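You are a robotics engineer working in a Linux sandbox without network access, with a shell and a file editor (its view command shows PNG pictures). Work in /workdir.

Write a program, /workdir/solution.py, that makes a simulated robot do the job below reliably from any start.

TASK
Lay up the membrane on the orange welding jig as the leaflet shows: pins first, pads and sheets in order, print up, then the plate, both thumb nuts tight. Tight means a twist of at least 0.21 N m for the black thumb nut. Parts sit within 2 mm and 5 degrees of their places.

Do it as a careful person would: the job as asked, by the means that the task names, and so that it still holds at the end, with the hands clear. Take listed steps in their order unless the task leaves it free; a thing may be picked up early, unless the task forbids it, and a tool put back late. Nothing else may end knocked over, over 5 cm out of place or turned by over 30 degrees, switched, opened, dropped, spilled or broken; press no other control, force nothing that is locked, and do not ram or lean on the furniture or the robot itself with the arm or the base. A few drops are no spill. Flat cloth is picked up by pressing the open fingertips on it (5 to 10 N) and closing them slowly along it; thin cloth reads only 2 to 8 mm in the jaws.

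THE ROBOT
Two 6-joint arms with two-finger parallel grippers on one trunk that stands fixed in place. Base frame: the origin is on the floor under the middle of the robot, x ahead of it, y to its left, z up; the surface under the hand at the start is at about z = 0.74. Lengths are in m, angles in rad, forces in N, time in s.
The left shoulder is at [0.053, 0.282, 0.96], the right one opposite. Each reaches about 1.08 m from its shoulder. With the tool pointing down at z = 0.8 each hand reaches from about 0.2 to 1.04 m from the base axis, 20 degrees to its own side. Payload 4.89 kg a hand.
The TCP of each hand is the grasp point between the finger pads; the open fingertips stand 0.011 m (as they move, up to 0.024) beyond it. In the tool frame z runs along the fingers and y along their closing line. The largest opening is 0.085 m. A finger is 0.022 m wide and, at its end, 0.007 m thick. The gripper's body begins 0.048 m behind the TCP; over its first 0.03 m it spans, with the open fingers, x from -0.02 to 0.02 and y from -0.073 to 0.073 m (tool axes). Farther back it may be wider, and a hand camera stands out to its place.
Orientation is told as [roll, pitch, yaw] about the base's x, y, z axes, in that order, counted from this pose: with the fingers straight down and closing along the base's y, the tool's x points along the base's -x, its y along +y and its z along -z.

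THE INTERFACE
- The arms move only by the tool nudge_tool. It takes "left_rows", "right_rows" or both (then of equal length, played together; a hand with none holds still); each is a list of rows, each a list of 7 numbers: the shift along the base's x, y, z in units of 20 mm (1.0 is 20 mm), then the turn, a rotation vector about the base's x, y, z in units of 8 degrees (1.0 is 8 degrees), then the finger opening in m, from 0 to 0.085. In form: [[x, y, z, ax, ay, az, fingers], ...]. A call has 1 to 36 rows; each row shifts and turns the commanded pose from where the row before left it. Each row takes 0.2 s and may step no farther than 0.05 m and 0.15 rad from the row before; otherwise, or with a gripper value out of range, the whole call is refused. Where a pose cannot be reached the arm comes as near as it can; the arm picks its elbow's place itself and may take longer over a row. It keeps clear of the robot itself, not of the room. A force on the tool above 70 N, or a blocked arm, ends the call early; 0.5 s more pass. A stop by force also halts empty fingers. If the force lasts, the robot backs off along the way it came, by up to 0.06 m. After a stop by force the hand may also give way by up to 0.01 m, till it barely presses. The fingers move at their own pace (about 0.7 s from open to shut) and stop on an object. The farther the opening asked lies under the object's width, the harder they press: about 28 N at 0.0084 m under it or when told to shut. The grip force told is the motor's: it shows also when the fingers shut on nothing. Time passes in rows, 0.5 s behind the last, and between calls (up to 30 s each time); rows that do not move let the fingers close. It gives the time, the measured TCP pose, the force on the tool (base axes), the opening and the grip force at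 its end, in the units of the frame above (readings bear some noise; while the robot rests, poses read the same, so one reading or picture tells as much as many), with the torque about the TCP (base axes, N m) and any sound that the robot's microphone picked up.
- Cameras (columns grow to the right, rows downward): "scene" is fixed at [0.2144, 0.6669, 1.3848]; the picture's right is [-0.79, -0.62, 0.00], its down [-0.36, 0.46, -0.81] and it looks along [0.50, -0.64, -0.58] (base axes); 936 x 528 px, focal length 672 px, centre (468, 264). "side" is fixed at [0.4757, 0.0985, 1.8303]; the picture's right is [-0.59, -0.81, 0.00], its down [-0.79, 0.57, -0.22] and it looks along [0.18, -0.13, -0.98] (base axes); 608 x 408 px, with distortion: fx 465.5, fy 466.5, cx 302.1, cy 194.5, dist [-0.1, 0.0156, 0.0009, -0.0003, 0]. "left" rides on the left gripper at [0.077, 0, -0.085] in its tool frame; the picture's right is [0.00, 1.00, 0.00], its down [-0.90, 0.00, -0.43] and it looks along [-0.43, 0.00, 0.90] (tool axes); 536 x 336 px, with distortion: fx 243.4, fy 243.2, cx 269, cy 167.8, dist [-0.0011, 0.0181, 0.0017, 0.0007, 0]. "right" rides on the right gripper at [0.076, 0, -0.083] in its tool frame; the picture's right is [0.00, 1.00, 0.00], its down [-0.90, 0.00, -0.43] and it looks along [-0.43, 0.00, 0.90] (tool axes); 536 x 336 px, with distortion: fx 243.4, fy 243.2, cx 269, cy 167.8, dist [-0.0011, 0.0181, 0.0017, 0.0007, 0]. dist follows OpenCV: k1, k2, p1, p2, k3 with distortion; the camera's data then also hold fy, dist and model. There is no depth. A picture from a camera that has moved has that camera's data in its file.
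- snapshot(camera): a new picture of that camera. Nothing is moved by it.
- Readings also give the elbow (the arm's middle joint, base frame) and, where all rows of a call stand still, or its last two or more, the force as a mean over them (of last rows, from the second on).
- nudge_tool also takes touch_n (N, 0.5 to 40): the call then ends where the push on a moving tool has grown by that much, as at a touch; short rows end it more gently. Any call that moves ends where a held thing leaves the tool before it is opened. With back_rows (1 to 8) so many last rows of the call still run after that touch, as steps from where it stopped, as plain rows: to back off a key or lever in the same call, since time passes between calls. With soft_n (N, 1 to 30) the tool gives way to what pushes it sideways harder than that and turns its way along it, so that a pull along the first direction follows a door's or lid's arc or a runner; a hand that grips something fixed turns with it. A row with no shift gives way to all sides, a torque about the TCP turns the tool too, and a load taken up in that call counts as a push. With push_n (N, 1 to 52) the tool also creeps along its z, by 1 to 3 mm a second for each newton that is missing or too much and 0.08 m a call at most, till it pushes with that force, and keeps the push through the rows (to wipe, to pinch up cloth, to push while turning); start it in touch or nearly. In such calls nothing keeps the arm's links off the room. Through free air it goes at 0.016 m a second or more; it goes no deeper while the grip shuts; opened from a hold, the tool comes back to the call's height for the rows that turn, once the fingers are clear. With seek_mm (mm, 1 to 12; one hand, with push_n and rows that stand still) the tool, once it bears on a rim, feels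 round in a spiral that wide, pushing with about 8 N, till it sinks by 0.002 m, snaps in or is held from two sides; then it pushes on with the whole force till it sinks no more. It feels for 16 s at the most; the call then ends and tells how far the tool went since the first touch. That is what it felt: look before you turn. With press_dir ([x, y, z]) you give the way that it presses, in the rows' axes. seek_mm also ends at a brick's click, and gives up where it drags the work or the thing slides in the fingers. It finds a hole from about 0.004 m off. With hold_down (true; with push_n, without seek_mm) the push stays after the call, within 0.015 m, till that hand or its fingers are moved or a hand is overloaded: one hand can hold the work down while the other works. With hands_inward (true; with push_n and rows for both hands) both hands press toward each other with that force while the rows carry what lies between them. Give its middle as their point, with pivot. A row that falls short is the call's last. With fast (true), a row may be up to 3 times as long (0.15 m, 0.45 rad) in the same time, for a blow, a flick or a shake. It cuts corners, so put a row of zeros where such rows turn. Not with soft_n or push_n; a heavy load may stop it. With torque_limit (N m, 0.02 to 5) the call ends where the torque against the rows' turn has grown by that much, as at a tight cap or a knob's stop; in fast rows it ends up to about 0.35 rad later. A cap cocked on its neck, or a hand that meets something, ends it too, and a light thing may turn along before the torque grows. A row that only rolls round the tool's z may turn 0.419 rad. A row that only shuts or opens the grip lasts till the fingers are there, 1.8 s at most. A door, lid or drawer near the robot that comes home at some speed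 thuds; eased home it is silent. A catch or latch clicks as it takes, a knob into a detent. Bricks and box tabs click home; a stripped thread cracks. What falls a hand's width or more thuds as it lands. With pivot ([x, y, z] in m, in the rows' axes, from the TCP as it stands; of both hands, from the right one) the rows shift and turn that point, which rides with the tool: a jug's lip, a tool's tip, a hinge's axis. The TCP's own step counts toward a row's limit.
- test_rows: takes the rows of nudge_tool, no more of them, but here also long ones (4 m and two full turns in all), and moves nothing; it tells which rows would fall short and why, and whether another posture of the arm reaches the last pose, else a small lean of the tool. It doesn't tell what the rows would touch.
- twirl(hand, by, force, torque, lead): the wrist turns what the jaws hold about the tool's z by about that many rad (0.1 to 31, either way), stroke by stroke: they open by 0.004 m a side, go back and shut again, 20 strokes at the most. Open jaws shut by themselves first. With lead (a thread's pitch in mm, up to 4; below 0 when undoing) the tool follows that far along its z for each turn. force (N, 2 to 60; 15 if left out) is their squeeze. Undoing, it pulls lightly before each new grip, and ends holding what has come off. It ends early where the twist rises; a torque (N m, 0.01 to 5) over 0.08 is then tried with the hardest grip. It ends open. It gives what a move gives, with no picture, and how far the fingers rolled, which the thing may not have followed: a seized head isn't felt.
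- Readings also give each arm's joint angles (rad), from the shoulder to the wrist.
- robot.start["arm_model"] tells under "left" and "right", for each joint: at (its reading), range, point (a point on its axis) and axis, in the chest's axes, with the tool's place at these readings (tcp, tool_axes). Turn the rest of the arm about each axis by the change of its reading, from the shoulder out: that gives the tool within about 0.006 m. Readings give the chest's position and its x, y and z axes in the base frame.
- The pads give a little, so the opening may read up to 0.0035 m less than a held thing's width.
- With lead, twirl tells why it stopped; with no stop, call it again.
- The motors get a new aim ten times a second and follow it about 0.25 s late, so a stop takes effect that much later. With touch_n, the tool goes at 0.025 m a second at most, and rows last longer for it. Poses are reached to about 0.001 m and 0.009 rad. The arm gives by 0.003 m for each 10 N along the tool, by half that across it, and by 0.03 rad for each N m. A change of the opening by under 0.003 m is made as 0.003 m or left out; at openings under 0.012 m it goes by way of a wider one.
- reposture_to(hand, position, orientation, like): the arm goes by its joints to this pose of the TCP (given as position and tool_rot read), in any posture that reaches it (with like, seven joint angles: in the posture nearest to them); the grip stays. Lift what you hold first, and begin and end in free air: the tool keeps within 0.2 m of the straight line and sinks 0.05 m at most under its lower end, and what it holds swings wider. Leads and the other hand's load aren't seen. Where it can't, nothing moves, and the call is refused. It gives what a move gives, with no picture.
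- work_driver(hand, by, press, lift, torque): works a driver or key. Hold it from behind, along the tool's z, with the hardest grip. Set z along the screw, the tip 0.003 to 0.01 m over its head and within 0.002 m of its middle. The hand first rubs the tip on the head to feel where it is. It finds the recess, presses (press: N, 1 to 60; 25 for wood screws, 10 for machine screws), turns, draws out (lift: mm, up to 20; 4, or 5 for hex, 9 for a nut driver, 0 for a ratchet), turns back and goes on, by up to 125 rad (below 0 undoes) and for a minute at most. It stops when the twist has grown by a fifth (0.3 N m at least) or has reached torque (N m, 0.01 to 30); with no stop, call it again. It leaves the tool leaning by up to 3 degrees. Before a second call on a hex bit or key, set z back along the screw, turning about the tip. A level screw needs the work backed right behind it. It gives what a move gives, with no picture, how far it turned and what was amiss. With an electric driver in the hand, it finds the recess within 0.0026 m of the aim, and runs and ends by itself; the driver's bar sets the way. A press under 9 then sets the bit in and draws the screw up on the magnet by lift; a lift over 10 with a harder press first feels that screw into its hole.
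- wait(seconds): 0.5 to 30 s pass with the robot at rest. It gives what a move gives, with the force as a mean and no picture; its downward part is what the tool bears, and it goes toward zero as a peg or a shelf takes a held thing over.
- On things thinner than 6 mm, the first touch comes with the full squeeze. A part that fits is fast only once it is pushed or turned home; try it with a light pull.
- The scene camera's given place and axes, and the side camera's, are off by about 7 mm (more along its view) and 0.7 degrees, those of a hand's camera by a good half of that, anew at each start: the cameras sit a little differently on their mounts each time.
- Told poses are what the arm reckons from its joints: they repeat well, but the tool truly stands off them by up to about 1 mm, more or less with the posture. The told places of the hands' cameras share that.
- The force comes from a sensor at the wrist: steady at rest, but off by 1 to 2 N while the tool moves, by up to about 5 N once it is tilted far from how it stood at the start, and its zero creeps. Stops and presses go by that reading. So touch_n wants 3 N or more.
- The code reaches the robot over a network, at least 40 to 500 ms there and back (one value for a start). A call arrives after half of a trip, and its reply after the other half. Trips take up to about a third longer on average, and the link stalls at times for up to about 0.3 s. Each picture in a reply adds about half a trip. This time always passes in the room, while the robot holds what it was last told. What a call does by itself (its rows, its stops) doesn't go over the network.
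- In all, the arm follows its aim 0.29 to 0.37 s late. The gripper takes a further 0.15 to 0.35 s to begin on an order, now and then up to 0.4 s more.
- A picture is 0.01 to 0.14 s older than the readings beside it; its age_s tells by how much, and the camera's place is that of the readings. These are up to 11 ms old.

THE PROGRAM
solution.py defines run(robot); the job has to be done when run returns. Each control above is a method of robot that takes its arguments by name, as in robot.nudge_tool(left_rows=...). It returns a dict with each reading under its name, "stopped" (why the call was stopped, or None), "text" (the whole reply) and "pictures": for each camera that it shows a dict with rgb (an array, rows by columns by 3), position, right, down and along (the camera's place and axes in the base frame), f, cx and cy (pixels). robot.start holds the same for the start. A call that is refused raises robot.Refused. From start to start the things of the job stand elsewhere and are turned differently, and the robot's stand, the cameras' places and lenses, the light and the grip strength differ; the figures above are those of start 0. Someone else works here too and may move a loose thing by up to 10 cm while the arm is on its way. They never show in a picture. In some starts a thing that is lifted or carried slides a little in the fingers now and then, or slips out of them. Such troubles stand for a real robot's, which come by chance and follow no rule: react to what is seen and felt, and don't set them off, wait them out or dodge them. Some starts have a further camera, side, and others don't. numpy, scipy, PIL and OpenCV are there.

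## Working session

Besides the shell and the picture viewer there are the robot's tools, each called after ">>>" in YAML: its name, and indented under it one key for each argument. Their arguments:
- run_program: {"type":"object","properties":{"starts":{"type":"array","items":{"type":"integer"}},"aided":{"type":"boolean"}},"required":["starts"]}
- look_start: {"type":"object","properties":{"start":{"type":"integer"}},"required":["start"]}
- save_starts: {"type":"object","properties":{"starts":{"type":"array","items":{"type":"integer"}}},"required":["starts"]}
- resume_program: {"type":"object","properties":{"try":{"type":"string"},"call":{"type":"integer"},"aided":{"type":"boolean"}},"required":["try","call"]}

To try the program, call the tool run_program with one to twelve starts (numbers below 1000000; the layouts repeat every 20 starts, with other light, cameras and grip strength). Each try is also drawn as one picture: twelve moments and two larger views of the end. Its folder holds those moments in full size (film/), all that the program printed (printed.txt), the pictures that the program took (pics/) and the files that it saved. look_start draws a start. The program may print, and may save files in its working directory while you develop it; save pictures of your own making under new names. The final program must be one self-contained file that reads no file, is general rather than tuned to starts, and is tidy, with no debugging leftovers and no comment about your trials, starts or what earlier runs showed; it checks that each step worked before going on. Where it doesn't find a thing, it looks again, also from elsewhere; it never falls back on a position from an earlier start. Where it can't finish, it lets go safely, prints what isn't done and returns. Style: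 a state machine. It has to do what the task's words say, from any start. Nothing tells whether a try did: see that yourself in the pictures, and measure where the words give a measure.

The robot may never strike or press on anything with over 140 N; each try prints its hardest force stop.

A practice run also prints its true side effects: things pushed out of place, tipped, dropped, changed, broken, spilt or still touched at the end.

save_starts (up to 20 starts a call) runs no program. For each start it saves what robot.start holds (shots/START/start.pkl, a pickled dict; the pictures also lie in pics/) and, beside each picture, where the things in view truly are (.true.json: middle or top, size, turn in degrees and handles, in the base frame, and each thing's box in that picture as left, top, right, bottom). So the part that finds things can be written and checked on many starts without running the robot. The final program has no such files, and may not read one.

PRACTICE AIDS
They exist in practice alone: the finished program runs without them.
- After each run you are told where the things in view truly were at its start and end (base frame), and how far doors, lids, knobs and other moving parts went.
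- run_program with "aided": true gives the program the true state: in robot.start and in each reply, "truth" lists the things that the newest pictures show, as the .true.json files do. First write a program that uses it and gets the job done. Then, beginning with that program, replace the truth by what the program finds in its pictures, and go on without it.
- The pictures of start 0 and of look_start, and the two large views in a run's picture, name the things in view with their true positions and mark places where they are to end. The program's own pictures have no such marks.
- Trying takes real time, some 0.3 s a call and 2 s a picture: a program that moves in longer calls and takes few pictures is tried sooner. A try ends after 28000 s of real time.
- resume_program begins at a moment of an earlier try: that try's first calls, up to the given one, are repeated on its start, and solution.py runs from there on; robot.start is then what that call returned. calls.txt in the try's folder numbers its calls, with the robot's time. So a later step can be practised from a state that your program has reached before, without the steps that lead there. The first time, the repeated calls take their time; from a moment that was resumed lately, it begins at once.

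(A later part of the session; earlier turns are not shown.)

```bash
cd /workdir && cat dev/src/a_head.py dev/src/b_view.py dev/src/c_fit.py
```

```text
"""Lay up the membrane stack on the welding jig.

A state machine (class Job) finds the jig, calibrates both hand cameras on it, surveys the
bench and then works through the leaflet: three pins, pad, green, yellow, white and blue
sheet, pad, plate and two thumb nuts.  Lengths are in m, angles in rad, forces in N.
"""
from copy import copy
from dataclasses import dataclass, replace
from functools import lru_cache
from itertools import islice, product

import cv2
import numpy as np
from scipy import ndimage
from scipy.spatial.transform import Rotation

BENCH = 0.74                        # height of the bench as told; refined by touch

# The jig, in its own frame: origin on the bench under its middle, y along the bed.
BASE_SIZE = (0.110, 0.290, 0.012)
BED_SIZE = (0.044, 0.250, 0.028)
BUSHINGS = ((0.0, -0.082), (0.012, 0.082), (-0.012, 0.082))
STUDS = ((0.0, 0.108), (0.0, -0.108))
STUD_SIZE = (0.008, 0.008, 0.059)
SCREWS = ((0.045, 0.135), (-0.045, 0.135), (0.045, -0.135), (-0.045, -0.135))
SCREW_RADIUS = 0.0037
LABEL = (-0.040, 0.0164, 0.121)     # its middle's x, its width and its length
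PIN_SEAT = 0.016                    # height of a seated pin's foot

# The parts. Each has its origin in the middle of its underside and lies as it will on the jig.
SIZES = {'pin': (0.010, 0.010, 0.029), 'nut': (0.030, 0.030, 0.017),
         'pad': (0.050, 0.250, 0.003), 'plate': (0.050, 0.250, 0.008),
         'green': (0.050, 0.250, 0.001), 'yellow': (0.050, 0.250, 0.001),
         'white': (0.050, 0.250, 0.001), 'blue': (0.050, 0.250, 0.001)}
LEAFLET = ('pin', 'pin', 'pin', 'pad', 'green', 'yellow', 'white', 'blue', 'pad', 'plate', 'nut', 'nut')
LAYERS = ('pad', 'green', 'yellow', 'blue', 'white', 'plate')
PROFILES = {'pin': ((0.005, 0.0), (0.005, 0.0225), (0.0045, 0.025), (0.0027, 0.029)),      # radius and height
            'nut': ((0.009, 0.0), (0.0145, 0.005), (0.0145, 0.017))}
NUT_LEAN = 0.75                     # at which a nut rests on its boss and its rim
PIN_TIP_RADIUS, BORE_RADIUS = 0.003, 0.004
PIN_HOLE_RADIUS, STUD_HOLE_RADIUS = 0.0056, 0.0052

# What else stands on the bench.
RACK_HEIGHT, RACK_BARS, RACK_OVERHANG = 0.028, (-0.075, 0.0, 0.075), 0.042
HOLDER_SIZE = (0.030, 0.126, 0.010)
BOARD_SIZE, BOARD_SLOPE = (0.330, 0.420, 0.004), 0.95       # the leaflet's sloping board

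# Colours as log(red / green) and log(blue / green).
HUES = {'mat': (-0.42, -0.18), 'grey': (0.0, -0.02), 'jig': (0.60, -0.33), 'pad': (0.80, -0.20),
        'green': (-0.83, -0.30), 'yellow': (0.15, -0.94), 'blue': (-0.65, 0.55)}

UP = np.array([0.0, 0.0, 1.0])
FINGERS_DOWN = np.diag([-1.0, 1.0, -1.0])
WIDE_OPEN, FINGER_WIDTH = 0.085, 0.022


class Trouble(Exception):
    """A step did not work."""


# ---------------------------------------------------------------- geometry

def turn(vector):
    return Rotation.from_rotvec(vector).as_matrix()


def turn_vector(matrix):
    return Rotation.from_matrix(matrix).as_rotvec()


def unit(vector):
    return vector / np.linalg.norm(vector, axis=-1, keepdims=True)


def wrap(angle, period=2 * np.pi):
    return (angle + period / 2) % period - period / 2


class Pose:
    """A place p and axes R; calling it maps points from its own frame."""

    def __init__(self, p=(0, 0, 0), R=None):
        self.p = np.array(p, float)
        self.R = np.eye(3) if R is None else R

    @classmethod
    def flat(cls, x, y, z, yaw=0.0):
        return cls((x, y, z), turn(yaw * UP))

    def __call__(self, points):
        return np.asarray(points, float) @ self.R.T + self.p

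    def __mul__(self, other):
        return Pose(self(other.p), self.R @ other.R)

    def inverse(self):
        return Pose(-self.R.T @ self.p, self.R.T)

    def shifted(self, shift):
        return Pose(self.p + shift, self.R)

    def nudged(self, step):
        """Shifted by step[:3] and turned by step[3:], both in its own axes."""
        return self * Pose(step[:3], turn(step[3:6]))

    def tipped(self, angle):
        return self * Pose(R=turn((angle, 0, 0)))

    def toward(self, other, share):
        return Pose(self.p + share * (other.p - self.p), self.R @ turn(share * turn_vector(self.R.T @ other.R)))

    def near(self, other, distance, angle):
        return np.linalg.norm(other.p - self.p) < distance and np.linalg.norm(turn_vector(self.R.T @ other.R)) < angle

    @property
    def yaw(self):
        return np.arctan2(-self.R[0, 1], self.R[1, 1])

    @property
    def tilt(self):
        return np.arccos(np.clip(self.R[2, 2], -1, 1))

    @property
    def hinge(self):
        """The yaw of a level frame that has this pose's z axis once it is tipped by the tilt."""
        return np.arctan2(self.R[0, 2], -self.R[1, 2])


def tool_axes(yaw, lean=(0.0, 0.0)):
    """Fingers down, turned by yaw, then leaned by a level rotation vector."""
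    return turn([lean[0], lean[1], 0.0]) @ turn(yaw * UP) @ FINGERS_DOWN


def split_axes(R):
    """The inverse of tool_axes: [yaw, lean x, lean y]."""
    axis = np.cross(-UP, R[:, 2])
    sine = np.linalg.norm(axis)
    lean = axis * (np.arctan2(sine, -R[2, 2]) / sine) if sine > 1e-9 else np.zeros(3)
    return np.array([Pose(R=turn(-lean) @ R).yaw, lean[0], lean[1]])


def corners(x, y, z):
    return np.array([(a, b, c) for a in x for b in y for c in z], float)


def discs(*profile):
    """Points on level circles about the z axis, each given by its radius and its height."""
    angles = np.arange(16) * np.pi / 8
    return np.array([(radius * np.cos(a), radius * np.sin(a), z) for radius, z in profile for a in angles])


@dataclass(eq=False)
class Box:
    """A box that stands on the origin of its pose: a part, or something to keep clear of."""
    kind: str
    pose: Pose
    size: tuple = None
    placed: bool = False

    def __post_init__(self):
        self.size = np.array(SIZES[self.kind] if self.size is None else self.size, float)

    @classmethod
    def about(cls, kind, middle):
        return cls(kind, middle * Pose((0, 0, -SIZES[kind][2] / 2)))

    @property
    def middle(self):
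        return self.pose(self.size * UP / 2)

    @property
    def top(self):
        return self.corners()[:, 2].max()

    @property
    def upright(self):
        return self.pose.tilt < 0.1

    def corners(self, margin=0.0):
        x, y, z = self.size / (2, 2, 1) + margin
        return self.pose(corners((-x, x), (-y, y), (0.0, z)))

    def hull(self):
        """Points that span its shape."""
        return self.pose(discs((0, 0), *PROFILES[self.kind])) if self.kind in PROFILES else self.corners()

    def coincides(self, other):
        """Whether two parts can only be sightings of the same thing."""
        if self.kind in LAYERS:
            alike = self.kind == other.kind or {self.kind, other.kind} == {'white', 'plate'}
            return alike and not other.placed and other.covers(self.middle)
        distance = np.linalg.norm((self.middle - other.middle) * (1, 1, self.kind != other.kind))
        return other.kind in PROFILES and distance < 0.42 * (self.size[0] + other.size[0])

    def covers(self, points, margin=0.0):
        """Whether points lie over it."""
        plan = self.pose.inverse()(np.asarray(points) * (1, 1, 0) + self.middle * UP)[..., :2]
        return np.all(abs(plan) < self.size[:2] / 2 + margin, -1)


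def fingertip(opening):
    """How far the fingertips stand beyond the TCP."""
    return np.interp(opening, [0.01, 0.02, 0.03, 0.05, 0.066, 0.085],
                     [0.0243, 0.0241, 0.0237, 0.0211, 0.0172, 0.011])


@lru_cache
def hand_pieces(opening):
    """The gripper as convex pieces in the tool frame, each given by 8 corners."""
    tip, y = fingertip(opening), opening / 2

    def piece(near, far):
        return np.vstack([corners((-x, x), ys, (z,)) for x, ys, z in (near, far)])

    finger = [piece((0.011, (y, y + 0.007), tip), (0.011, (y, y + 0.008), tip - 0.038)),
              piece((0.008, (y, y + 0.011), tip - 0.007), (0.008, (y, y + 0.018), tip - 0.036)),
              piece((0.015, (y + 0.002, y + 0.018), tip - 0.036),
                    (0.020, (0.6 * y, y + 0.036), tip - 0.062)),
              piece((0.020, (0.6 * y, y + 0.036), tip - 0.062), (0.020, (0.0, 0.070), -0.078))]
    palm = piece((0.020, (-0.03, 0.03), -0.048), (0.038, (-0.04, 0.04), -0.078))
    return np.array(finger + [p * (1, -1, 1) for p in finger] + [palm])


UPPER_HAND = np.array([corners((0.030, 0.100), (-0.030, 0.030), (-0.125, -0.066)),      # the camera
                       corners((-0.045, 0.045), (-0.050, 0.050), (-0.140, -0.078)),
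                       corners((-0.060, 0.060), (-0.060, 0.060), (-0.300, -0.140))])


def hand_solids(tool, opening):
    return tool(np.vstack([hand_pieces(opening), UPPER_HAND]))


def gaps(solids, axes, boxes):
    """For each box, at least how far it is from convex solids whose edges run near these axes."""
    own = np.array([box.pose.R.T for box in boxes])
    crossed = np.cross(own[:, :, None], axes.T).reshape(-1, 9, 3)
    lines = unit(np.concatenate([own, np.broadcast_to(axes.T, own.shape), crossed + 1e-6 * UP], 1))
    middle = np.einsum('blk,bk->bl', lines, [box.middle for box in boxes])
    half = np.einsum('blk,bk->bl', abs(lines @ own.transpose(0, 2, 1)), [box.size / 2 for box in boxes])
    along = (solids @ lines.reshape(-1, 3).T).reshape(*solids.shape[:2], *middle.shape) - middle
    return (np.maximum(along.min(1), -along.max(1)) - half).max(2).min(0)


# ---------------------------------------------------------------- pictures

class View:
    """A picture from a hand camera, with the correction of that camera's mounting."""

    def __init__(self, picture, tool, opening, mounting):
        self.rgb = picture['rgb'].astype(np.float32)
        u, _, vt = np.linalg.svd(np.array([picture[k] for k in ('right', 'down', 'along')]).T)
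        self.told = Pose(picture['position'], u @ vt)
        self.focal = np.array([picture['f'], picture.get('fy', picture['f'])])
        self.centre = np.array([picture['cx'], picture['cy']])
        self.dist = np.array(picture.get('dist', np.zeros(5)), float)
        self.tool, self.opening = tool, opening
        self.remount(mounting)

    def remount(self, mounting):
        self.camera = self.told.nudged(mounting)
        self.clear = np.zeros(self.rgb.shape[:2], np.float32)
        self.clear[3:-1, 1:-1] = 1
        for piece in hand_pieces(self.opening):
            self.cover(self.clear, self.tool(piece))
        self.clear = cv2.erode(self.clear, np.ones((5, 5), np.uint8))

    def nudged(self, change):
        other = copy(self)
        other.camera = self.camera.nudged(change)
        return other

    def without(self, boxes):
        """The same view, blind wherever one of the boxes shows."""
        other = copy(self)
        other.clear = self.clear.copy()
        for box in boxes:
            self.cover(other.clear, box.corners(0.001))
        return other

    def project(self, points):
        q = (np.asarray(points, float) - self.camera.p) @ self.camera.R
        depth = np.maximum(q[..., 2], 1e-3)
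        x, y = np.clip(q[..., 0] / depth, -9, 9), np.clip(q[..., 1] / depth, -9, 9)
        r2 = np.minimum(x * x + y * y, 2.0)
        k1, k2, p1, p2, k3 = self.dist
        gain = 1 + r2 * (k1 + r2 * (k2 + r2 * k3))
        return self.centre + self.focal * np.stack(
            [x * gain + 2 * p1 * x * y + p2 * (r2 + 2 * x * x),
             y * gain + 2 * p2 * x * y + p1 * (r2 + 2 * y * y)], -1)

    def pixel_size(self, point):
        return np.linalg.norm(point - self.camera.p) / self.focal[0]

    def faces(self, points, slant=1.6):
        """Whether it looks down on points steeply enough."""
        sight = points - self.camera.p
        return np.hypot(sight[..., 0], sight[..., 1]) < -slant * sight[..., 2]

    def colours(self, points):
        """The colours of those of a two-dimensional array of points that are in view."""
        pixels = self.project(points)
        return self.sample(self.rgb, pixels)[self.sample(self.clear, pixels) > 0.99]

    def shows(self, point):
        return self.faces(point, 1.2) and len(self.colours([[point]])) > 0

    def cover(self, mask, points):
        """Strike a convex solid, as far as it is in front of the camera, out of a mask."""
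        between = (points + np.linspace(0, 1, 12)[:, None, None, None] * (points[:, None] - points)).reshape(-1, 3)
        q = (between - self.camera.p) @ self.camera.R
        between = between[np.hypot(q[:, 0], q[:, 1]) < 4 * q[:, 2]]
        if len(between):
            cv2.fillConvexPoly(mask, cv2.convexHull(np.round(self.project(between)).astype(np.int32)), 0)

    @staticmethod
    def sample(image, pixels):
        """Values of an image at a two-dimensional array of pixel places."""
        pixels = pixels.astype(np.float32)
        return cv2.remap(image, pixels[..., 0], pixels[..., 1], cv2.INTER_LINEAR)


# ---------------------------------------------------------------- fitting outlines to pictures
# An outline is an array of rows [point, tangent]; seen from above, its inside lies on the left.

def ring(x, y, z, radius, count=14):
    angle = np.arange(count) * 2 * np.pi / count
    c, s, zero = np.cos(angle), np.sin(angle), np.zeros(count)
    return np.stack([x + radius * c, y + radius * s, z + zero, -s, c, zero], -1)


def rectangle(x, y, z, width, length, step=0.004):
    rows = []
    for tx, ty in ((0, 1), (-1, 0), (0, -1), (1, 0)):
        half = (length if ty else width) / 2 - 0.003
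        for along in np.linspace(-half, half, int(2 * half / step) + 2):
            rows.append([x + ty * width / 2 + tx * along, y - tx * length / 2 + ty * along, z, tx, ty, 0])
    return np.array(rows)


def hole(outline):
    return outline * (1, 1, 1, -1, -1, -1)


def sharp_edges(outline, eye, depth):
    """Those top edges of a solid that show no side face, of this depth, to the eye."""
    sight = eye - outline[:, :3]
    return outline[depth * np.sum(sight * np.cross(outline[:, 3:], UP), 1) < 0.0004 * sight[:, 2]]


def trace(view, away, outline, pose, reach):
    """Look for an edge within reach pixels of each point of an outline.

    The image away grows across the edge; with three channels, it is about zero inside.
    """
    at = view.project(pose(outline[:, :3]))
    along = unit(view.project(pose(outline[:, :3] + 1e-4 * outline[:, 3:])) - at + 1e-9)
    out = along[:, ::-1] * (-1, 1)
    steps = np.arange(-reach - 2, reach + 2.1, 0.5)
    lines = at[:, None] + steps[:, None] * out[:, None]
    profile = sum(view.sample(away, lines + k * along[:, None]) for k in (-1, 0, 1)) / 3
    rise = ndimage.gaussian_filter1d(profile, 1.5, axis=1, order=1, mode='nearest')
    if away.ndim == 3:
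        beyond = np.minimum(np.arange(len(steps)) + 4, len(steps) - 1)
        rise = np.sum(rise * unit(profile[:, beyond] + 1e-3), -1)
    nearness = (abs(steps) <= reach) / (1 + 0.5 * (steps / reach) ** 2)
    best = np.clip(np.argmax(rise * nearness, 1), 1, len(steps) - 2)
    before, peak, after = (rise[np.arange(len(best)), best + k] for k in (-1, 0, 1))
    offset = steps[best] + np.clip((before - after) / np.minimum(before + after - 2 * peak, -1e-9), -2, 2) / 4
    seen = view.sample(view.clear, lines).min(1) > 0.99
    strength = np.where(seen & (peak > 0.9 * np.maximum(before, after)), np.clip(peak / 4 - 0.2, 0, 1), 0)
    return at + offset[:, None] * out, out, strength, seen


@dataclass
class Fit:
    pose: Pose
    mounting: np.ndarray        # what the cameras have to be nudged by
    share: float                # how much of the outline in view lies on an edge
    count: int                  # how many of its points do


def fit_outline(sights, pose, spread, mounting_spread=(0,) * 6, reaches=(5, 3, 2, 2), bleed=0.05):
    """Fit a pose to sights: each is a view, an image as trace takes it, and an outline.

    The spreads tell how far the pose (in its own axes) and the cameras may be off, and bleed by
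    how many pixels all edges may seem grown or shrunk.
    """
    spread = np.r_[spread, mounting_spread, bleed]
    free = np.flatnonzero(spread)
    change = np.zeros(13)

    def misses(change):
        moved = pose.nudged(change[:6])
        return change[12] + np.concatenate([
            np.sum((view.nudged(change[6:12]).project(moved(outline[:, :3])) - place) * out, 1)
            for (view, _, outline), (place, out, _, _) in zip(sights, edges)])

    for reach in reaches:
        edges = [trace(view.nudged(change[6:12]), away, outline, pose.nudged(change[:6]), reach)
                 for view, away, outline in sights]
        strength = np.concatenate([edge[2] for edge in edges])
        start, miss = change.copy(), misses(change)
        slopes = np.array([(misses(change + 1e-3 * spread * np.eye(13)[k]) - miss) * 1e3 for k in free])
        for scale in reach * np.array([1, 0.7, 0.5, 0.35, 0.3, 0.3]):
            left = miss + (change - start)[free] / spread[free] @ slopes
            weighted = slopes * strength / (1 + (left / scale) ** 2) ** 2
            pull = weighted @ left + change[free] / spread[free]
            change[free] -= np.linalg.solve(weighted @ slopes.T + np.eye(len(free)), pull) * spread[free]
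    good = int(np.sum((abs(misses(change)) < 0.8) & (strength > 0.2)))
    seen = sum(edge[3].sum() for edge in edges)
    return Fit(pose.nudged(change[:6]), change[6:12], good / max(seen, 1), good)


# ---------------------------------------------------------------- fitting silhouettes to pictures

COMPASS = discs((1.0, 0.0))[:, :2] @ turn(0.05 * UP)[:2, :2]


def contrast(view, evidence, solids, band):
    """For each convex solid, from -1 to 1: the evidence in a band inside its silhouette, less that outside."""
    pixels = view.project(solids)
    hull = np.take_along_axis(pixels, np.argmax(pixels @ COMPASS.T, 1)[..., None], 1)
    edge = np.roll(hull, -1, 1) - hull
    length = np.linalg.norm(edge, axis=-1)
    inward = unit(edge[..., ::-1] * (-1, 1) + 1e-9) * band / view.pixel_size(solids[0].mean(0))
    along = hull[:, :, None] + edge[:, :, None] * ((np.arange(9) + 0.5) / 9)[:, None]
    depth = inward[:, :, None] * np.tile([0.25, 0.6, 1.0], 3)[:, None]
    inside, outside = (view.sample(evidence, places.reshape(len(solids), -1, 2)).reshape(*length.shape, -1).mean(-1)
                       for places in (along + depth, along - depth))
    return np.sum((inside - outside) * length, 1) / (2 * length.sum(1) + 1e-6)


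def fit_silhouettes(clues, part, spread, count=160):
    """The best score and pose of a part that a random search finds, within a spread about its middle.

    Each clue is a view, an image of evidence, points that span a solid in the part's frame, and a band.
    """
    middle = Pose(part.middle, part.pose.R)
    half = part.size * UP / 2
    clues = [(view, evidence * view.clear, points - half, band) for view, evidence, points, band in clues]

    def scores(steps):
        axes, places = middle.R @ turn(steps[:, 3:]), middle(steps[:, None, :3])
        return sum(contrast(view, evidence, points @ axes.transpose(0, 2, 1) + places, band)
                   for view, evidence, points, band in clues) / len({clue[0] for clue in clues})

    random = np.random.default_rng(0)
    mean, covariance = np.zeros(6), np.diag(np.square(spread))
    for _ in range(9):
        steps = np.vstack([mean, random.multivariate_normal(mean, covariance, count)])
        best = steps[np.argsort(-scores(steps))[:count // 8]]
        mean, covariance = best.mean(0), 0.7 * np.cov(best.T) + 0.3 * covariance
    return scores(mean[None])[0], middle.nudged(mean) * Pose(-half)
```

```bash
cd /workdir && cat dev/src/d_find.py
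```

```text
# ---------------------------------------------------------------- evidence in pictures, from -1 (no) to 1 (yes)

def hue(rgb):
    log = np.log(rgb + 4)
    return log[..., ::2] - log[..., 1:2]


def hue_distances(rgb):
    red, blue = np.moveaxis(hue(rgb), -1, 0)
    return {name: np.hypot(red - known[0], blue - known[1]) for name, known in HUES.items()}


def colour_evidence(rgb, name):
    """Whether the hue is nearer to this one than to any other; the two reds count as one."""
    distance = hue_distances(rgb)
    own = np.min([distance.pop(key) for key in (('jig', 'pad') if name in ('jig', 'pad') else (name,))], 0)
    return np.clip((np.min(list(distance.values()), 0) - own) / 0.2, -1, 1)


def light_evidence(rgb):
    return np.minimum(colour_evidence(rgb, 'grey'), np.clip((rgb[..., 0] - 80) / 20, -1, 1))


def dark_evidence(rgb):
    return np.minimum(colour_evidence(rgb, 'grey'), np.clip((135 - rgb[..., 0]) / 30, -1, 1))


def layer_evidence(rgb, kind, near_jig=False):
    if kind in ('white', 'plate'):
        return light_evidence(rgb)
    evidence = colour_evidence(rgb, kind)
    if kind == 'green':     # in glare its hue comes close to the mat's
        return np.maximum(evidence, np.clip((rgb[..., 1] - rgb[..., 0] - 65) / 15, -1, 1))
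    if kind == 'pad' and near_jig:
        distance = hue_distances(rgb)
        return np.clip((distance['jig'] - distance['pad']) / 0.1, -1, evidence)
    return evidence


def brass_evidence(rgb):
    """Any yellow: brass is pale where it mirrors a lamp."""
    red, blue = np.moveaxis(hue(rgb), -1, 0)
    return np.clip(np.minimum(-0.42 - blue, 0.33 - abs(red - 0.15)) / 0.12, -1, 1)


def nut_evidence(rgb):
    return np.maximum(dark_evidence(rgb), brass_evidence(rgb))


def blanked(rgb, seen):
    """The picture, with the mat's hue wherever it is blind."""
    mat = np.exp(np.float32([HUES['mat'][0], 0, HUES['mat'][1]])) * np.median(rgb[seen, 1])
    return np.where(seen[..., None], rgb, mat)


def stands_out(image, size):
    """By how much things less than size pixels wide exceed their surroundings."""
    return cv2.morphologyEx(image, cv2.MORPH_TOPHAT, cv2.getStructuringElement(cv2.MORPH_ELLIPSE, (int(size) | 1,) * 2))


def steel_evidence(rgb, pixel_size):
    """Something slender that is greyer and paler than what it lies on."""
    grey = -hue_distances(rgb)['grey']
    greyer, paler = (stands_out(image, 0.02 / pixel_size) for image in (grey, np.log(rgb.min(-1) + 6)))
    evidence = np.maximum(np.minimum(greyer / 0.12 - 2, paler / 0.1 - 1), paler / 0.25 - 2)
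    return np.clip(np.minimum(evidence, (grey + 0.38) / 0.08), -1, 1)


def bore_evidence(rgb, pixel_size):
    return np.clip(3 * stands_out(-np.log(rgb.mean(-1) + 6), 0.018 / pixel_size) - 1, -1, 1)


# ---------------------------------------------------------------- searching for patterns

def within(x, y, width, length):
    return (abs(x) < width / 2) & (abs(y) < length / 2)


def framed(x, y, width, length, margin):
    """A pattern that asks for evidence inside a rectangle and for none around it."""
    return 2.0 * within(x, y, width, length) - within(x, y, width + 2 * margin, length + 2 * margin)


def ringed(x, y, radius, inner, outer):
    """A pattern that asks for evidence inside a circle and for none in a ring around it."""
    distance = np.hypot(x, y)
    return 1.0 * (distance < radius) - ((inner < distance) & (distance < outer))


def degrees(*arguments):
    return np.radians(np.arange(*arguments))


class Chart:
    """A grid over an area (middle and half sides) on which views are merged and searched."""

    def __init__(self, area, z, cell):
        self.cell = cell
        axes = [middle + np.arange(-half, half, cell) for middle, half in zip(*area)]
        self.points = np.stack(np.meshgrid(*axes, [z], indexing='ij'), -1)[:, :, 0]

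    def inside(self, box):
        covered = np.zeros(self.points.shape[:2], np.uint8)
        cells = (box.corners() - self.points[0, 0])[:, 1::-1] / self.cell
        return cv2.fillConvexPoly(covered, cv2.convexHull(np.round(cells).astype(np.int32)), 1) > 0

    def merge(self, views, measure):
        """The mean of measure(rgb) over the views, near ones first, and how many see each cell."""
        total, weights, count = np.zeros((3, *self.points.shape[:2]), np.float32)
        for view in views:
            near = view.faces(self.points)
            for part in ndimage.find_objects(near.astype(int)):
                pixels = view.project(self.points[part])
                seen = near[part] & (view.sample(view.clear, pixels) > 0.99)
                if seen.any():
                    weight = seen / np.sum((self.points[part] - view.camera.p) ** 2, -1) ** 2
                    total[part] += weight * measure(blanked(view.sample(view.rgb, pixels), seen))
                    weights[part] += weight
                    count[part] += seen
        return total / np.maximum(weights, 1e-6), count

    def search(self, evidence, pattern, size, yaws, least, allowed=True):
        """Poses at which the evidence matches pattern(x, y), the best first, each with its score."""
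        steps = np.arange(-int(size / self.cell), int(size / self.cell) + 1) * self.cell
        x, y = np.meshgrid(steps, steps, indexing='ij')
        best, angle = np.zeros((2, *evidence.shape), np.float32)
        for yaw in yaws:
            c, s = np.cos(yaw), np.sin(yaw)
            kernel = pattern(c * x + s * y, c * y - s * x).astype(np.float32)
            for side in (kernel > 0, kernel < 0):
                kernel[side] /= 2 * abs(kernel[side].sum())
            score = cv2.filter2D(evidence, -1, kernel, borderType=cv2.BORDER_CONSTANT) * allowed
            angle[score > best] = yaw
            best = np.maximum(best, score)
        while best.max() > least:
            cell = np.unravel_index(np.argmax(best), best.shape)
            yield Pose.flat(*self.points[cell], angle[cell]), best[cell]
            best[np.linalg.norm(self.points[..., :2] - self.points[cell][:2], axis=-1) < min(size, 0.04)] = 0


# ---------------------------------------------------------------- the fixed things

def find_jig(views, area, bench):
    def pattern(x, y):
        return framed(x, y, *BASE_SIZE[:2], 0.016) - 4.0 * within(x - LABEL[0], y, *LABEL[1:])

    chart = Chart(area, bench + BASE_SIZE[2], 0.003)
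    evidence, _ = chart.merge(views, lambda rgb: colour_evidence(rgb, 'jig'))
    for pose, _ in chart.search(evidence, pattern, 0.18, degrees(-180, 180, 4), 0.5):
        return pose.shifted(-BASE_SIZE[2] * UP)
    return None


def fit_jig(views, pose):
    """The jig's pose together with the mounting of the camera that took the views."""
    top = BASE_SIZE[2]
    marks = [hole(rectangle(LABEL[0], 0, top, *LABEL[1:]))]
    marks += [hole(ring(x, y, top + 0.0005, SCREW_RADIUS, 10)) for x, y in SCREWS]
    edges = rectangle(0, 0, top, *BASE_SIZE[:2])
    sights = [(view, view.rgb[..., 1] - view.rgb[..., 0],
               np.vstack([sharp_edges(edges, pose.inverse()(view.camera.p), top), *marks])) for view in views]
    return fit_outline(sights, pose, (0.01, 0.01, 0, 0, 0, 0.05), (0.004,) * 3 + (0.01,) * 3,
                       reaches=(20, 14, 8, 4, 2, 2))


def find_holder(views, area, bench):
    def pattern(x, y):
        return framed(x, y, *HOLDER_SIZE[:2], 0.008)

    chart = Chart(area, bench + HOLDER_SIZE[2], 0.0015)
    evidence, _ = chart.merge(views, dark_evidence)
    for pose, _ in chart.search(evidence, pattern, 0.08, degrees(-90, 90, 2), 0.5):
        return [Box('holder', pose.shifted(-HOLDER_SIZE[2] * UP), HOLDER_SIZE)]
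    return []


def find_leaflet(views, area, bench):
    """The leaflet's board, found by its foot, with its stand and the wall behind it."""
    width = BOARD_SIZE[1]

    def pattern(x, y):
        ends = within(x - 0.004, abs(y) - width / 2 - 0.015, 0.016, 0.030)
        return 1.0 * within(x - 0.006, y, 0.012, width) - within(x + 0.005, y, 0.010, width) - 4.0 * ends

    chart = Chart(area, bench + 0.002, 0.002)
    evidence, _ = chart.merge(views, light_evidence)
    for foot, _ in chart.search(evidence, pattern, 0.25, degrees(-30, 30, 0.75), 0.55):
        slope = foot * Pose(R=turn((0, -BOARD_SLOPE, 0)))
        return [Box('leaflet', slope * Pose((BOARD_SIZE[0] / 2, 0, -BOARD_SIZE[2])), BOARD_SIZE),
                Box('leaflet', foot * Pose((0.145, 0, 0)), (0.10, width, 0.13)),
                Box('wall', Pose(foot.p + (0.26, 0, 0)), (0.10, 2.0, 1.0))]
    return []


# ---------------------------------------------------------------- fitting the parts

def layer_outline(kind):
    width, length, top = SIZES[kind]
    holes = [ring(x, y, top, PIN_HOLE_RADIUS) for x, y in BUSHINGS]
    holes += [ring(x, y, top, STUD_HOLE_RADIUS) for x, y in STUDS]
    return np.vstack([rectangle(0, 0, top, width, length), hole(np.vstack(holes))])


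def fit_layer(views, kind, pose, spread, reaches):
    """Fit a sheet, a pad or the plate by where its own colour ends."""
    top = SIZES[kind][2]
    plain = pose([[(x, y, top) for x in (-0.018, -0.012, 0.012, 0.018) for y in np.arange(-0.12, 0.121, 0.005)
                   if kind in ('pad', 'plate') or abs(y) > 0.09]])
    sights = []
    for view in views:
        own = view.colours(plain)
        if len(own) > 8:
            outline = sharp_edges(layer_outline(kind), pose.inverse()(view.camera.p), top)
            sights.append((view, view.rgb - np.median(own, 0), outline))
    return fit_outline(sights, pose, spread, reaches=reaches, bleed=0.3) if sights else Fit(pose, None, 0.0, 0)


def lengthwise(pose, step):
    """The pose, slid along its length either way: a layer's long edges fit at each of these."""
    return [pose * Pose((0, y, 0)) for y in np.arange(-0.054, 0.055, step)]


def fit_held_layer(view, kind, grip):
    """Fit a layer in the jaws, which may have slid or tipped from where the grip had it."""
    def merit(fit):
        change = grip * view.tool.inverse() * fit.pose
        return fit.count - 100 * change.tilt - 700 * min(np.linalg.norm(change.p), 0.012)

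    def best(guesses):
        spread = (0.001, 0.002, 0.002, 0.025, 0.01, 0.01)
        return max((fit_layer([view], kind, guess, spread, (4, 2, 2)) for guess in guesses), key=merit)

    tools = [view.tool.nudged((slide, 0, sink, 0, tip, 0))
             for tip, slide, sink in product(np.linspace(-0.3, 0.3, 13), (-0.004, 0.0, 0.004), (-0.004, 0.0, 0.004))]
    for holds in ([grip.inverse()], lengthwise(grip.inverse(), 0.018)):
        fit = best(lengthwise(best(tool * hold for tool, hold in product(tools, holds)).pose, 0.003))
        if fit.share > 0.62:
            break
    return fit


def fit_resting_layer(views, part):
    """Fit a layer near a pose, either way round."""
    spread = (0.004, 0.004, 0.004, 0.01, 0.002 if part.pose.tilt < 0.02 else 0.05, 0.04)

    def best(guesses):
        return max((fit_layer(views, part.kind, guess * Pose.flat(0, 0, 0, end), spread, (8, 5, 3, 2, 2))
                    for guess, end in product(guesses, (0, np.pi))), key=lambda fit: fit.count)

    fit = best([part.pose])
    return best(lengthwise(fit.pose, 0.009)) if 0.3 < fit.share < 0.7 else fit


def shows_on_top(view, kind, under, pose):
    """Whether the plain ends of a layer at this pose have its colour rather than that of the one under it."""
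    colours = view.colours(pose([corners((-0.018, -0.012, 0.012, 0.018), (-0.12, -0.1, 0.1, 0.12), (0,))]))
    out_of_glare = colours[np.argsort(colours.min(1))[:8]]
    distance = hue_distances(out_of_glare)
    own, other = (distance.get(name, distance['grey']) for name in (kind, under))
    return np.sum(own < other) > max(3, 0.7 * len(own))


def fit_nut(views, pose, spread):
    """Fit an upright nut by its rim and its dark bore."""
    radius, height = PROFILES['nut'][-1]
    top = pose([discs((0.6 * radius, height))])
    sights = []
    for view in views:
        rim = sharp_edges(ring(0, 0, height, radius, 36), pose.inverse()(view.camera.p), 0.003)
        own = np.median(view.sample(view.rgb, view.project(top)), 1)
        sights += [(view, (view.rgb - own) * 150 / (own.mean() + 20), rim),
                   (view, 60 * np.log(view.rgb.mean(-1) + 6), ring(0, 0, height, BORE_RADIUS))]
    return fit_outline(sights, pose, spread, bleed=0.2)


def wrong_way_up(views, pose):
    """From 0 to 1: how much the face that a nut turns to the views is brass instead of black, or the reverse."""
    wrong = []
    for view in views:
        facing = unit(view.camera.p - pose.p) @ pose.R[:, 2]
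        face = view.project(pose([discs((0.0065, SIZES['nut'][2] * (facing > 0)))]))
        wrong.append(abs(facing) * np.mean(facing * brass_evidence(view.sample(view.rgb, face)) > 0))
    return np.mean(wrong)


def fit_tipped_nut(views, part):
    """Scores and poses of a nut, from each way that it can rest, by its knob, its boss and its bore."""
    boss, _, (_, height) = PROFILES['nut']
    clues = []
    for view in views:
        bore = bore_evidence(view.rgb, view.pixel_size(part.middle))
        clues += [(view, nut_evidence(view.rgb), discs(*PROFILES['nut']), 0.005),
                  (view, 0.6 * brass_evidence(view.rgb), discs(boss), 0.003),
                  (view, 0.4 * bore, discs((BORE_RADIUS, height)), 0.003),
                  (view, 0.2 * bore, discs((BORE_RADIUS, 0.0)), 0.003)]
    rests = [(0, 0, 0.03), (np.pi, 0, 0.03), *product((NUT_LEAN, np.pi / 2), degrees(0, 360, 90), (0.3,))]
    for tilt, yaw, wobble in rests:
        guess = Box.about('nut', Pose.flat(*part.middle, yaw).tipped(tilt))
        score, pose = fit_silhouettes(clues, guess, (0.003, 0.003, 0.003, wobble, wobble, 0), 100)
        yield score - wrong_way_up(views, pose), pose


def fit_pin(views, pose):
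    """The score and pose of a standing pin, by the flat of its tip: that is greyer or paler than all around it."""
    tip = ring(0, 0, SIZES['pin'][2], PIN_TIP_RADIUS)

    def colours(scale):
        points = pose(tip[None, :, :3] * (scale, scale, 1))
        return np.vstack([view.sample(view.rgb, view.project(points)) for view in views])

    for reach in (4, 2):
        sights = [(view, view.rgb - own.mean(0), tip) for view, own in zip(views, colours(0.3))]
        fit = fit_outline(sights, pose, (0.002, 0.002, 0.003, 0, 0, 0), reaches=(reach, 2), bleed=0.2)
        pose = fit.pose
    own, around = (np.log(rgb.min(-1) + 6) - hue_distances(rgb)['grey'] for rgb in (colours(0.6), colours(1.5)))
    return fit.share * np.clip(np.median(own - around) / 0.25, 0, 1), pose


def fit_lying_pin(views, part):
    """Scores and poses of a lying pin, with its tip at either end."""
    shape = discs(*PROFILES['pin'])
    clues = [(view, steel_evidence(blanked(view.rgb, view.clear > 0), view.pixel_size(part.middle)), shape, 0.002)
             for view in views]
    for end in (0, np.pi):
        guess = Box.about('pin', Pose(part.middle, turn(end * UP) @ part.pose.R))
        yield fit_silhouettes(clues, guess, (0.002, 0.002, 0.002, 0.06, 0.06, 0))


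def refit(views, part):
    """Scores, from 0 to about 1, and poses at which the views show a part near its own pose."""
    if part.kind in LAYERS:
        fit = fit_resting_layer(views, part)
        return [(fit.share * (fit.count > 40 and abs(fit.pose.p[2] - part.pose.p[2]) < 0.008), fit.pose)]
    views = [view for view in views if view.shows(part.middle)]
    if not views:
        return [(0.0, part.pose)]
    if part.kind == 'pin' and part.pose.tilt < 0.6:
        return [fit_pin(views, part.pose.shifted(shift)) for shift in corners(*[(0, -0.003, 0.003)] * 2, (0,))]
    if part.upright and wrong_way_up(views, part.pose) < 0.3:
        fit = fit_nut(views, part.pose, (0.003, 0.003, 0.002, 0, 0, 0))
        return [(fit.share, fit.pose)]
    return list((fit_lying_pin if part.kind == 'pin' else fit_tipped_nut)(views, part))


# ---------------------------------------------------------------- looking for the parts

class Scan:
    """Guesses, each a score and a Box, at parts that rest on the bench, the racks or the holder."""
    tip_heights = (0.030,)

    def __init__(self, bench, views, area, kind):
        self.bench, self.views, self.area, self.kind = bench, views, area, kind

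    def guesses(self):
        return {'pin': self.pins, 'nut': self.nuts}.get(self.kind, self.layers)()

    def evidence(self, chart, measure, hidden):
        hidden = self.bench.boxes() if hidden is None else hidden
        return chart.merge([view.without(hidden) for view in self.views], measure)

    def peaks(self, height, cell, measure, pattern, size, yaws=(0.0,), hidden=None, most=5):
        """The places where a pattern shows best at a height, other than on known things (or just on these)."""
        chart = Chart(self.area, self.bench.height + height, cell)
        evidence, count = self.evidence(chart, measure, hidden)
        return islice(chart.search(evidence, pattern, size, yaws, 0.3, count > 1), most)

    def layers(self):
        kind = self.kind
        width, length, thickness = SIZES[kind]

        def pattern(x, y):
            holes = sum(np.hypot(x - a, y - b) < 0.005 for a, b in BUSHINGS + STUDS)
            printed = within(x, y, width - 0.008, 0.145) & (kind not in ('pad', 'plate'))
            return framed(x, y, width, length, 0.008) - 4.0 * holes - printed

        top = thickness + (0.0 if kind == 'plate' else RACK_HEIGHT)
        for pose, score in self.peaks(top, 0.002, lambda rgb: layer_evidence(rgb, kind), pattern, 0.14,
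                                      degrees(-180, 180, 4), self.bench.boxes('rack'), 3):
            yield score, Box(kind, pose.shifted(-thickness * UP))

    def nut_peaks(self, height):
        return self.peaks(height, 0.0015, nut_evidence, lambda x, y: ringed(x, y, 0.012, 0.018, 0.026), 0.03, most=3)

    def nuts(self):
        height = SIZES['nut'][2]
        for pose, score in self.nut_peaks(height):
            yield score, Box('nut', pose.shifted(-height * UP))

    def pins(self):
        """A standing pin mirrors its surroundings and shows only its tip; a lying one shows whole."""
        width, _, length = SIZES['pin']

        def steel(rgb):
            return steel_evidence(rgb, 0.001)

        def tip(x, y):
            return ringed(x, y, PIN_TIP_RADIUS, 0.006, 0.010)

        def body(x, y):
            around = 1.0 * within(x, y, width + 0.012, length + 0.013) - within(x, y, width + 0.004, length + 0.005)
            return within(x, y, width - 0.003, length - 0.003) - around

        hidden = self.bench.boxes('holder', 'jig', 'plate', 'pin')
        for height in self.tip_heights:
            for pose, score in self.peaks(height, 0.001, steel, tip, 0.012, hidden=hidden):
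                yield score, Box('pin', pose.shifted(-length * UP))
        for pose, score in self.peaks(width / 2, 0.001, steel, body, 0.024, degrees(0, 180, 10), most=3):
            yield score + 0.2, Box.about('pin', pose.tipped(np.pi / 2))


class FallScan(Scan):
    """Guesses at parts that have fallen, onto anything and any way up: they are new since the first views."""
    tip_heights = (0.020, 0.029)

    def evidence(self, chart, measure, hidden):
        if self.kind not in LAYERS:     # heights count from whatever lies on the bench
            rises = [chart.inside(box) * (box.top - self.bench.height) for box in self.bench.supports()]
            chart.points[..., 2] += np.max(rises, 0)
        gone = [part for part in self.bench.first_parts if part.kind == self.kind]
        then, seen = chart.merge([view.without(gone) for view in self.bench.first_views], measure)
        now, count = super().evidence(chart, measure, hidden or self.bench.of_kind('rack') * (self.kind == 'pin'))
        return np.clip(now - cv2.dilate(np.where(seen, then, np.float32(-1)), None) - 1, -1, 1), count

    def layers(self):
        kind = self.kind
        width, length, thickness = SIZES[kind]
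        face = corners((-width / 2, width / 2), (-length / 2, length / 2), (thickness,))

        def measure(rgb):
            return layer_evidence(rgb, kind, near_jig=True)

        views = [view.without(self.bench.of_kind(kind)) for view in self.views]
        for height in (0.01, 0.035, 0.06):
            for pose, score in self.peaks(height, 0.003, measure, lambda x, y: framed(x, y, width, length, 0.012),
                                          0.15, degrees(-90, 90, 4), most=2):
                sights = [(view, measure(view.rgb)) for view in views if view.faces(pose.p)]
                for band, spread in ((0.012, (0.008, 0.012, 0.012, 0.1, 0.3, 0.05)),
                                     (0.004, (0.002, 0.003, 0.003, 0.02, 0.1, 0.01))):
                    _, pose = fit_silhouettes([(*sight, face, band) for sight in sights], Box(kind, pose), spread)
                yield score, Box(kind, pose)

    def nuts(self):
        for pose, score in self.nut_peaks(0.011):
            yield score, Box.about('nut', pose.tipped(NUT_LEAN))
        for seat, rise in product(self.bench.seats('nut'), (0.001, 0.005, 0.009)):
            yield 0.5, Box('nut', self.bench.jig * Pose(seat + rise * UP))
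```

```bash
cd /workdir && cat dev/src/e_bench.py dev/src/f_arm.py
```

```text
SURE_SCORE = 1.0        # for a new find: its pattern's score and its fit's together
LEAST_SCORE = 0.38      # for the fit of a part where it is expected


class Bench:
    """What is known of the bench: the fixed things and the parts, each as a Box."""

    def __init__(self, jig):
        self.jig, self.height = jig, jig.p[2]
        self.fixed = [Box('jig', jig, BASE_SIZE), Box('jig', jig, BED_SIZE)]
        self.fixed += [Box('stud', jig * Pose((x, y, 0)), STUD_SIZE) for x, y in STUDS]
        self.parts = []
        self.doubts = []        # finds that a second look did not bear out
        self.whole = (jig.p[:2] + (0.075, 0), (0.345, 0.44))
        self.first_views, self.first_parts = [], []     # the bench as it was found

    def boxes(self, *but):
        """Everything but these boxes and kinds."""
        return [box for box in self.fixed + self.parts if box not in but and box.kind not in but]

    def near(self, point, *but):
        """What a hand at work near a point might meet."""
        return [box for box in self.boxes(*but) if np.linalg.norm(box.middle - point) < 0.2 + max(box.size)]

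    def supports(self):
        return [box for box in self.fixed + self.parts if box.kind in ('jig', 'holder', *LAYERS)]

    def of_kind(self, kind):
        return [box for box in self.fixed + self.parts if box.kind == kind and not box.placed]

    def missing(self, kind):
        return LEAFLET.count(kind) - sum(part.kind == kind for part in self.parts)

    def undisturbed(self, part):
        return any(map(part.coincides, self.first_parts))

    def ceiling(self):
        """A height that is clear of all but the leaflet."""
        return max(box.top for box in self.boxes('leaflet', 'wall')) + 0.012

    def forget(self, part):
        self.parts = [other for other in self.parts if other is not part]

    def update(self, views, area, wanted):
        """Check the loose parts against views of an area, and look for those missing; the wanted kind may have fallen."""
        if not self.of_kind('leaflet'):
            self.fixed += find_leaflet(views, area, self.height)
        if not self.of_kind('holder'):
            self.fixed += find_holder(views, area, self.height)
        for part in self.parts:
            inside = np.all(abs(part.middle[:2] - area[0]) < area[1])
            if inside and not part.placed and sum(view.shows(part.middle) for view in views) > 1:
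                self.confirm(views, part)
        for kind in (*LAYERS, 'nut', 'pin'):
            if kind == 'nut' and not self.first_views:
                self.add_racks()
            if self.missing(kind):
                scans = (Scan, FallScan) if self.first_views and kind == wanted else (Scan,)
                self.choose_among(views, [guess for scan in scans for guess in scan(self, views, area, kind).guesses()])
        if not self.first_views:
            self.first_views, self.first_parts = views, [copy(part) for part in self.parts]

    def choose_among(self, views, guesses):
        """Take up the best of some guesses, each a score and a Box, for parts that are missing."""
        guesses = [(score + self.refit(views, part), part) for score, part in guesses]
        guesses.sort(key=lambda guess: 0.3 * sum(map(guess[1].coincides, self.doubts)) - guess[0])
        for score, part in guesses:
            if score > SURE_SCORE and self.missing(part.kind) and not any(map(part.coincides, self.parts)):
                self.parts.append(part)

    def confirm(self, views, part):
        """Correct a part's pose from views, or forget it if they do not show it."""
        shown = self.refit(views, part) > LEAST_SCORE
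        if not shown:
            self.forget(part)
            self.doubts.append(part)
        return shown

    def refit(self, views, part):
        """Give a part the pose that agrees best with the views and with what it can rest on; returns the score."""
        if part.kind == 'pin' and part.pose.tilt > 0.6:     # it is hard to tell from grey things beside it
            beside = [box for box in self.near(part.middle, part, 'jig', 'wall')
                      if box.kind == 'rack' or not (box.covers(part.middle) or part.coincides(box))]
            views = [view.without(beside) for view in views if view.shows(part.middle)]
        best = -np.inf
        for score, pose in refit(views, part):
            guess = Box(part.kind, pose)
            score -= 50 * self.bed_down(guess)
            if score > best:
                best, part.pose = score, guess.pose
        return best

    def ground(self, points):
        """The height of what is under each of these points."""
        return np.max([np.where(box.covers(points, -0.002), box.top, self.height)
                       for box in self.boxes(*PROFILES, 'leaflet', 'wall')], 0)

    def bed_down(self, part):
        """Bring a pin or nut that nearly rests to rest; returns how far a part floats or is sunk into the bench."""
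        if part.kind in LAYERS:
            return max(self.height - part.corners()[:, 2].min() - 0.003, 0)
        propped = self.ground(part.hull()).max() > self.ground(part.middle)
        for tilt in (0, np.pi) if part.kind == 'nut' else (np.pi / 2,):
            if abs(part.pose.tilt - tilt) < (0.15 if propped else 0.35):
                part.pose = Box.about(part.kind, Pose.flat(*part.middle, part.pose.hinge).tipped(tilt)).pose
        tip = part.pose(part.size * UP)
        for bushing in self.jig([(*xy, BED_SIZE[2] - 0.005) for xy in BUSHINGS]) if part.kind == 'pin' else ():
            if 0.0035 < np.hypot(*(tip - bushing)[:2]) < 0.012 and 0.024 < (tip - bushing)[2] < 0.032:
                axis = unit(tip - bushing)      # it is cocked in the bushing's mouth
                part.pose = Pose(tip - part.size[2] * axis, turn(np.cross(UP, axis)))
        hull = part.hull()
        gap = np.min(hull[:, 2] - self.ground(hull))
        if part.pose.tilt > 0.6 and abs(gap) < 0.005:
            part.pose = part.pose.shifted(-gap * UP)
        return max(gap - 0.003, self.height - hull[:, 2].min() - 0.003, 0)

    def add_racks(self):
        """A rack stands under each row of sheets: three bars on two low rails."""
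        left = [part for part in self.parts if part.kind in LAYERS and part.kind != 'plate']
        while left:
            row = [part for part in left if abs(left[0].pose.inverse()(part.pose.p)[1]) < 0.1]
            left = [part for part in left if part not in row]
            middle = np.mean([part.pose.p for part in row], 0)
            frame = Pose.flat(*middle[:2], self.height, row[0].pose.yaw)
            half = max(abs(frame.inverse()(part.pose.p)[0]) for part in row) + RACK_OVERHANG
            self.fixed += [Box('rack', frame * Pose((0, y, 0)), (2 * half, 0.015, RACK_HEIGHT)) for y in RACK_BARS]
            self.fixed += [Box('rack', frame * Pose((x * (half - 0.008), 0, 0)), (0.017, 0.16, 0.005)) for x in (-1, 1)]

    def seats(self, kind):
        """The free places for a part of this kind, as points in the jig's frame."""
        placed = [part for part in self.parts if part.placed]
        stack = BED_SIZE[2] + sum(part.size[2] for part in placed if part.kind in LAYERS)
        if kind in LAYERS:
            return [np.array([0, 0, stack])]
        points = [np.r_[xy, PIN_SEAT] for xy in BUSHINGS] if kind == 'pin' else [np.r_[xy, stack] for xy in STUDS]
        return [point for point in points
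                if not any(part.kind == kind and part.covers(self.jig(point)) for part in placed)]

    def seat_under(self, part):
        """The free place that a part has found by itself, though it may not be right down; or None."""
        pose = self.jig.inverse() * part.pose
        turned = abs(pose.yaw) * part.size[1] / 2 if part.kind in LAYERS else 0.0
        for seat in self.seats(part.kind):
            if np.hypot(*(pose.p - seat)[:2]) + turned < 0.0035 and pose.p[2] < seat[2] + 0.016 and part.upright:
                return seat
        return None

    def spots(self, part):
        """Free places on the bench in front of the jig, where either hand gets at a part."""
        points = [self.jig.p + (x, y, 0) for x in (-0.13, -0.16, -0.11, -0.19) for y in (0, 0.04, -0.04, 0.08, -0.08)]
        boxes = self.boxes(part)
        room = [min(gaps(Box(part.kind, Pose(point)).corners()[None], np.eye(3), boxes).min(), 0.05) for point in points]
        return [points[k] for k in np.argsort(-np.round(room, 2), kind='stable')[:5] if room[k] > 0.008]


# ---------------------------------------------------------------- the arms

class Link:
    """Calls the robot and keeps its latest readings."""

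    def __init__(self, robot):
        self.robot = robot
        self.reply = robot.start

    def call(self, control, **arguments):
        try:
            reply = getattr(self.robot, control)(**arguments)
        except self.robot.Refused as refusal:
            raise Trouble(f'{control} was refused: {refusal}')
        if 'time_s' in reply:
            self.reply = reply
        return reply


class Arm:
    """One arm: its readings, its reach, its moves and its camera."""

    def __init__(self, link, name):
        self.link, self.name = link, name
        self.side = 1 if name == 'left' else -1
        self.opening = min(self.width, WIDE_OPEN)
        self.aim = self.pose            # the commanded pose, from which the next rows count
        self.mounting = np.zeros(6)
        self.jig = None                 # the jig's pose as this arm reckons it
        start = link.robot.start
        model = start['arm_model'][name]
        point, across = np.array(model['point']), np.array(model['axis'][1])
        in_plane = point - np.outer(point @ across, across)
        self.shoulder = np.array(start['chest position']) + point[0]
        self.stretch = sum(np.linalg.norm(in_plane[a] - in_plane[b]) for a, b in ((3, 1), (4, 3)))
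        self.offset = (point[6] - point[0]) @ across
        self.hand = (model['tcp'] - point[5]) @ model['tool_axes'][2]
        self.wrist = np.sqrt(np.sum((model['tcp'] - point[5]) ** 2) - self.hand ** 2)

    def reading(self, what):
        return np.array(self.link.reply[f'{self.name}_{what}'], float)

    @property
    def pose(self):
        R = Rotation.from_euler('xyz', self.reading('tool_rot')).as_matrix() @ FINGERS_DOWN
        return Pose(self.reading('position'), R)

    @property
    def width(self):
        return float(self.reading('gripper_width'))

    def posture(self, tool):
        """With the tool at this pose: the reach to spare, the arm's heading and the wrist's roll."""
        wrist = tool.p - self.hand * tool.R[:, 2] - self.shoulder
        radius = max(np.hypot(*wrist[:2]), abs(self.offset) + 1e-3)
        heading = np.arctan2(wrist[1], wrist[0]) - np.arcsin(self.offset / radius)
        across = np.array([-np.sin(heading), np.cos(heading), 0.0])
        ahead = unit(np.cross(tool.R[:, 2], across))
        spare = self.stretch - np.linalg.norm(wrist - self.offset * across - self.wrist * ahead)
        return spare, heading, np.arctan2(-ahead @ tool.R[:, 1], -ahead @ tool.R[:, 0])

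    def reaches(self, tool):
        spare, _, roll = self.posture(tool)
        on_own_side = np.all(tool([(0, 0, 0), (0, 0, -self.hand)])[:, 1] * self.side > -0.22)
        return spare > 0.013 and abs(roll) < 2.9 and on_own_side

    def leaning_out(self, tool, pivot):
        """The pose, leaned about a point by as much as it takes to reach it."""
        axis = np.cross(unit((pivot - self.shoulder) * (1, 1, 0)), UP)
        for lean in np.arange(0, 0.9, 0.05):
            leaned = Pose(pivot, turn(lean * axis)) * tool.shifted(-pivot)
            if self.posture(leaned)[0] > 0.014:
                break
        return leaned

    def path(self, poses, step):
        """Poses from one to the next in straight lines, with the wrist inside its range."""
        path = [poses[0]]
        for start, goal in zip(poses, poses[1:]):
            a, b = split_axes(start.R), split_axes(goal.R)
            for angles, pose in ((a, start), (b, goal)):
                heading = self.posture(pose)[1]
                angles[0] = heading + wrap(angles[0] - heading)
            turning = abs(b[0] - a[0]) + np.linalg.norm(b[1:] - a[1:])
            count = int(np.ceil(max(np.linalg.norm(goal.p - start.p) / step, turning / 0.145) - 1e-4))
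            for share in np.arange(1, count + 1) / max(count, 1):
                angles = a + share * (b - a)
                path.append(Pose(start.p + share * (goal.p - start.p), tool_axes(angles[0], angles[1:])))
        return path

    def call(self, control, aim=None, **arguments):
        """Make a call that moves this arm, and follow where its commanded pose has got to."""
        reply = self.link.call(control, **arguments)
        arrived = aim and not reply['stopped'] and aim.near(self.pose, 0.0018, 0.012)
        self.aim = aim.toward(self.pose, 0.3) if arrived else self.pose
        return reply

    def move(self, *poses, opening=None, step=0.04, rest=1, **options):
        """Go through poses and rest for some rows; returns why it was stopped, or None."""
        if opening is not None:
            self.opening = float(np.clip(opening, 0.0, WIDE_OPEN))
        path = self.path([self.aim, *poses], step)
        path += [path[-1]] * rest
        for first in range(0, len(path) - 1, 36):
            part = path[first:first + 37]
            rows = [[*((b.p - a.p) / 0.02).tolist(),
                     *(turn_vector(b.R @ a.R.T) / np.radians(8)).tolist(), self.opening]
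                    for a, b in zip(part, part[1:])]
            stopped = self.call('nudge_tool', part[-1], **{f'{self.name}_rows': rows}, **options)['stopped']
            if stopped:
                return stopped
        return None

    def go(self, *poses, **options):
        """A move through free air."""
        stopped = self.move(*poses, **options)
        if stopped or not self.pose.near(poses[-1], 0.008, 0.05):
            raise Trouble(f'the {self.name} arm was {stopped or "unable to reach its aim"}')

    def settle(self, goal):
        """Go to a pose nearby, as exactly as the steps of the joints allow."""
        for _ in range(4):
            if self.pose.near(goal, 0.0007, 0.006):
                break
            self.go(goal)

    def advance(self, shift, touch):
        """Go slowly by a shift, or up to a touch; returns how much of the way is left."""
        goal = self.aim.shifted(shift)
        self.move(goal, step=0.003, touch_n=touch)
        return (goal.p - self.pose.p) @ unit(shift)

    def lower(self, z, touch):
        """Go straight down to a height, or to a touch; returns how far above that height it ended."""
        return self.advance(min(z - self.aim.p[2], -1e-4) * UP, touch)

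    def jaws(self, opening):
        self.move(opening=opening, rest=3)

    def look(self, opening=None):
        """A picture, blind where the fingers are, or where they would be at this opening."""
        picture = self.link.call('snapshot', camera=self.name)['pictures'][self.name]
        return View(picture, self.pose, opening or self.width, self.mounting)
```

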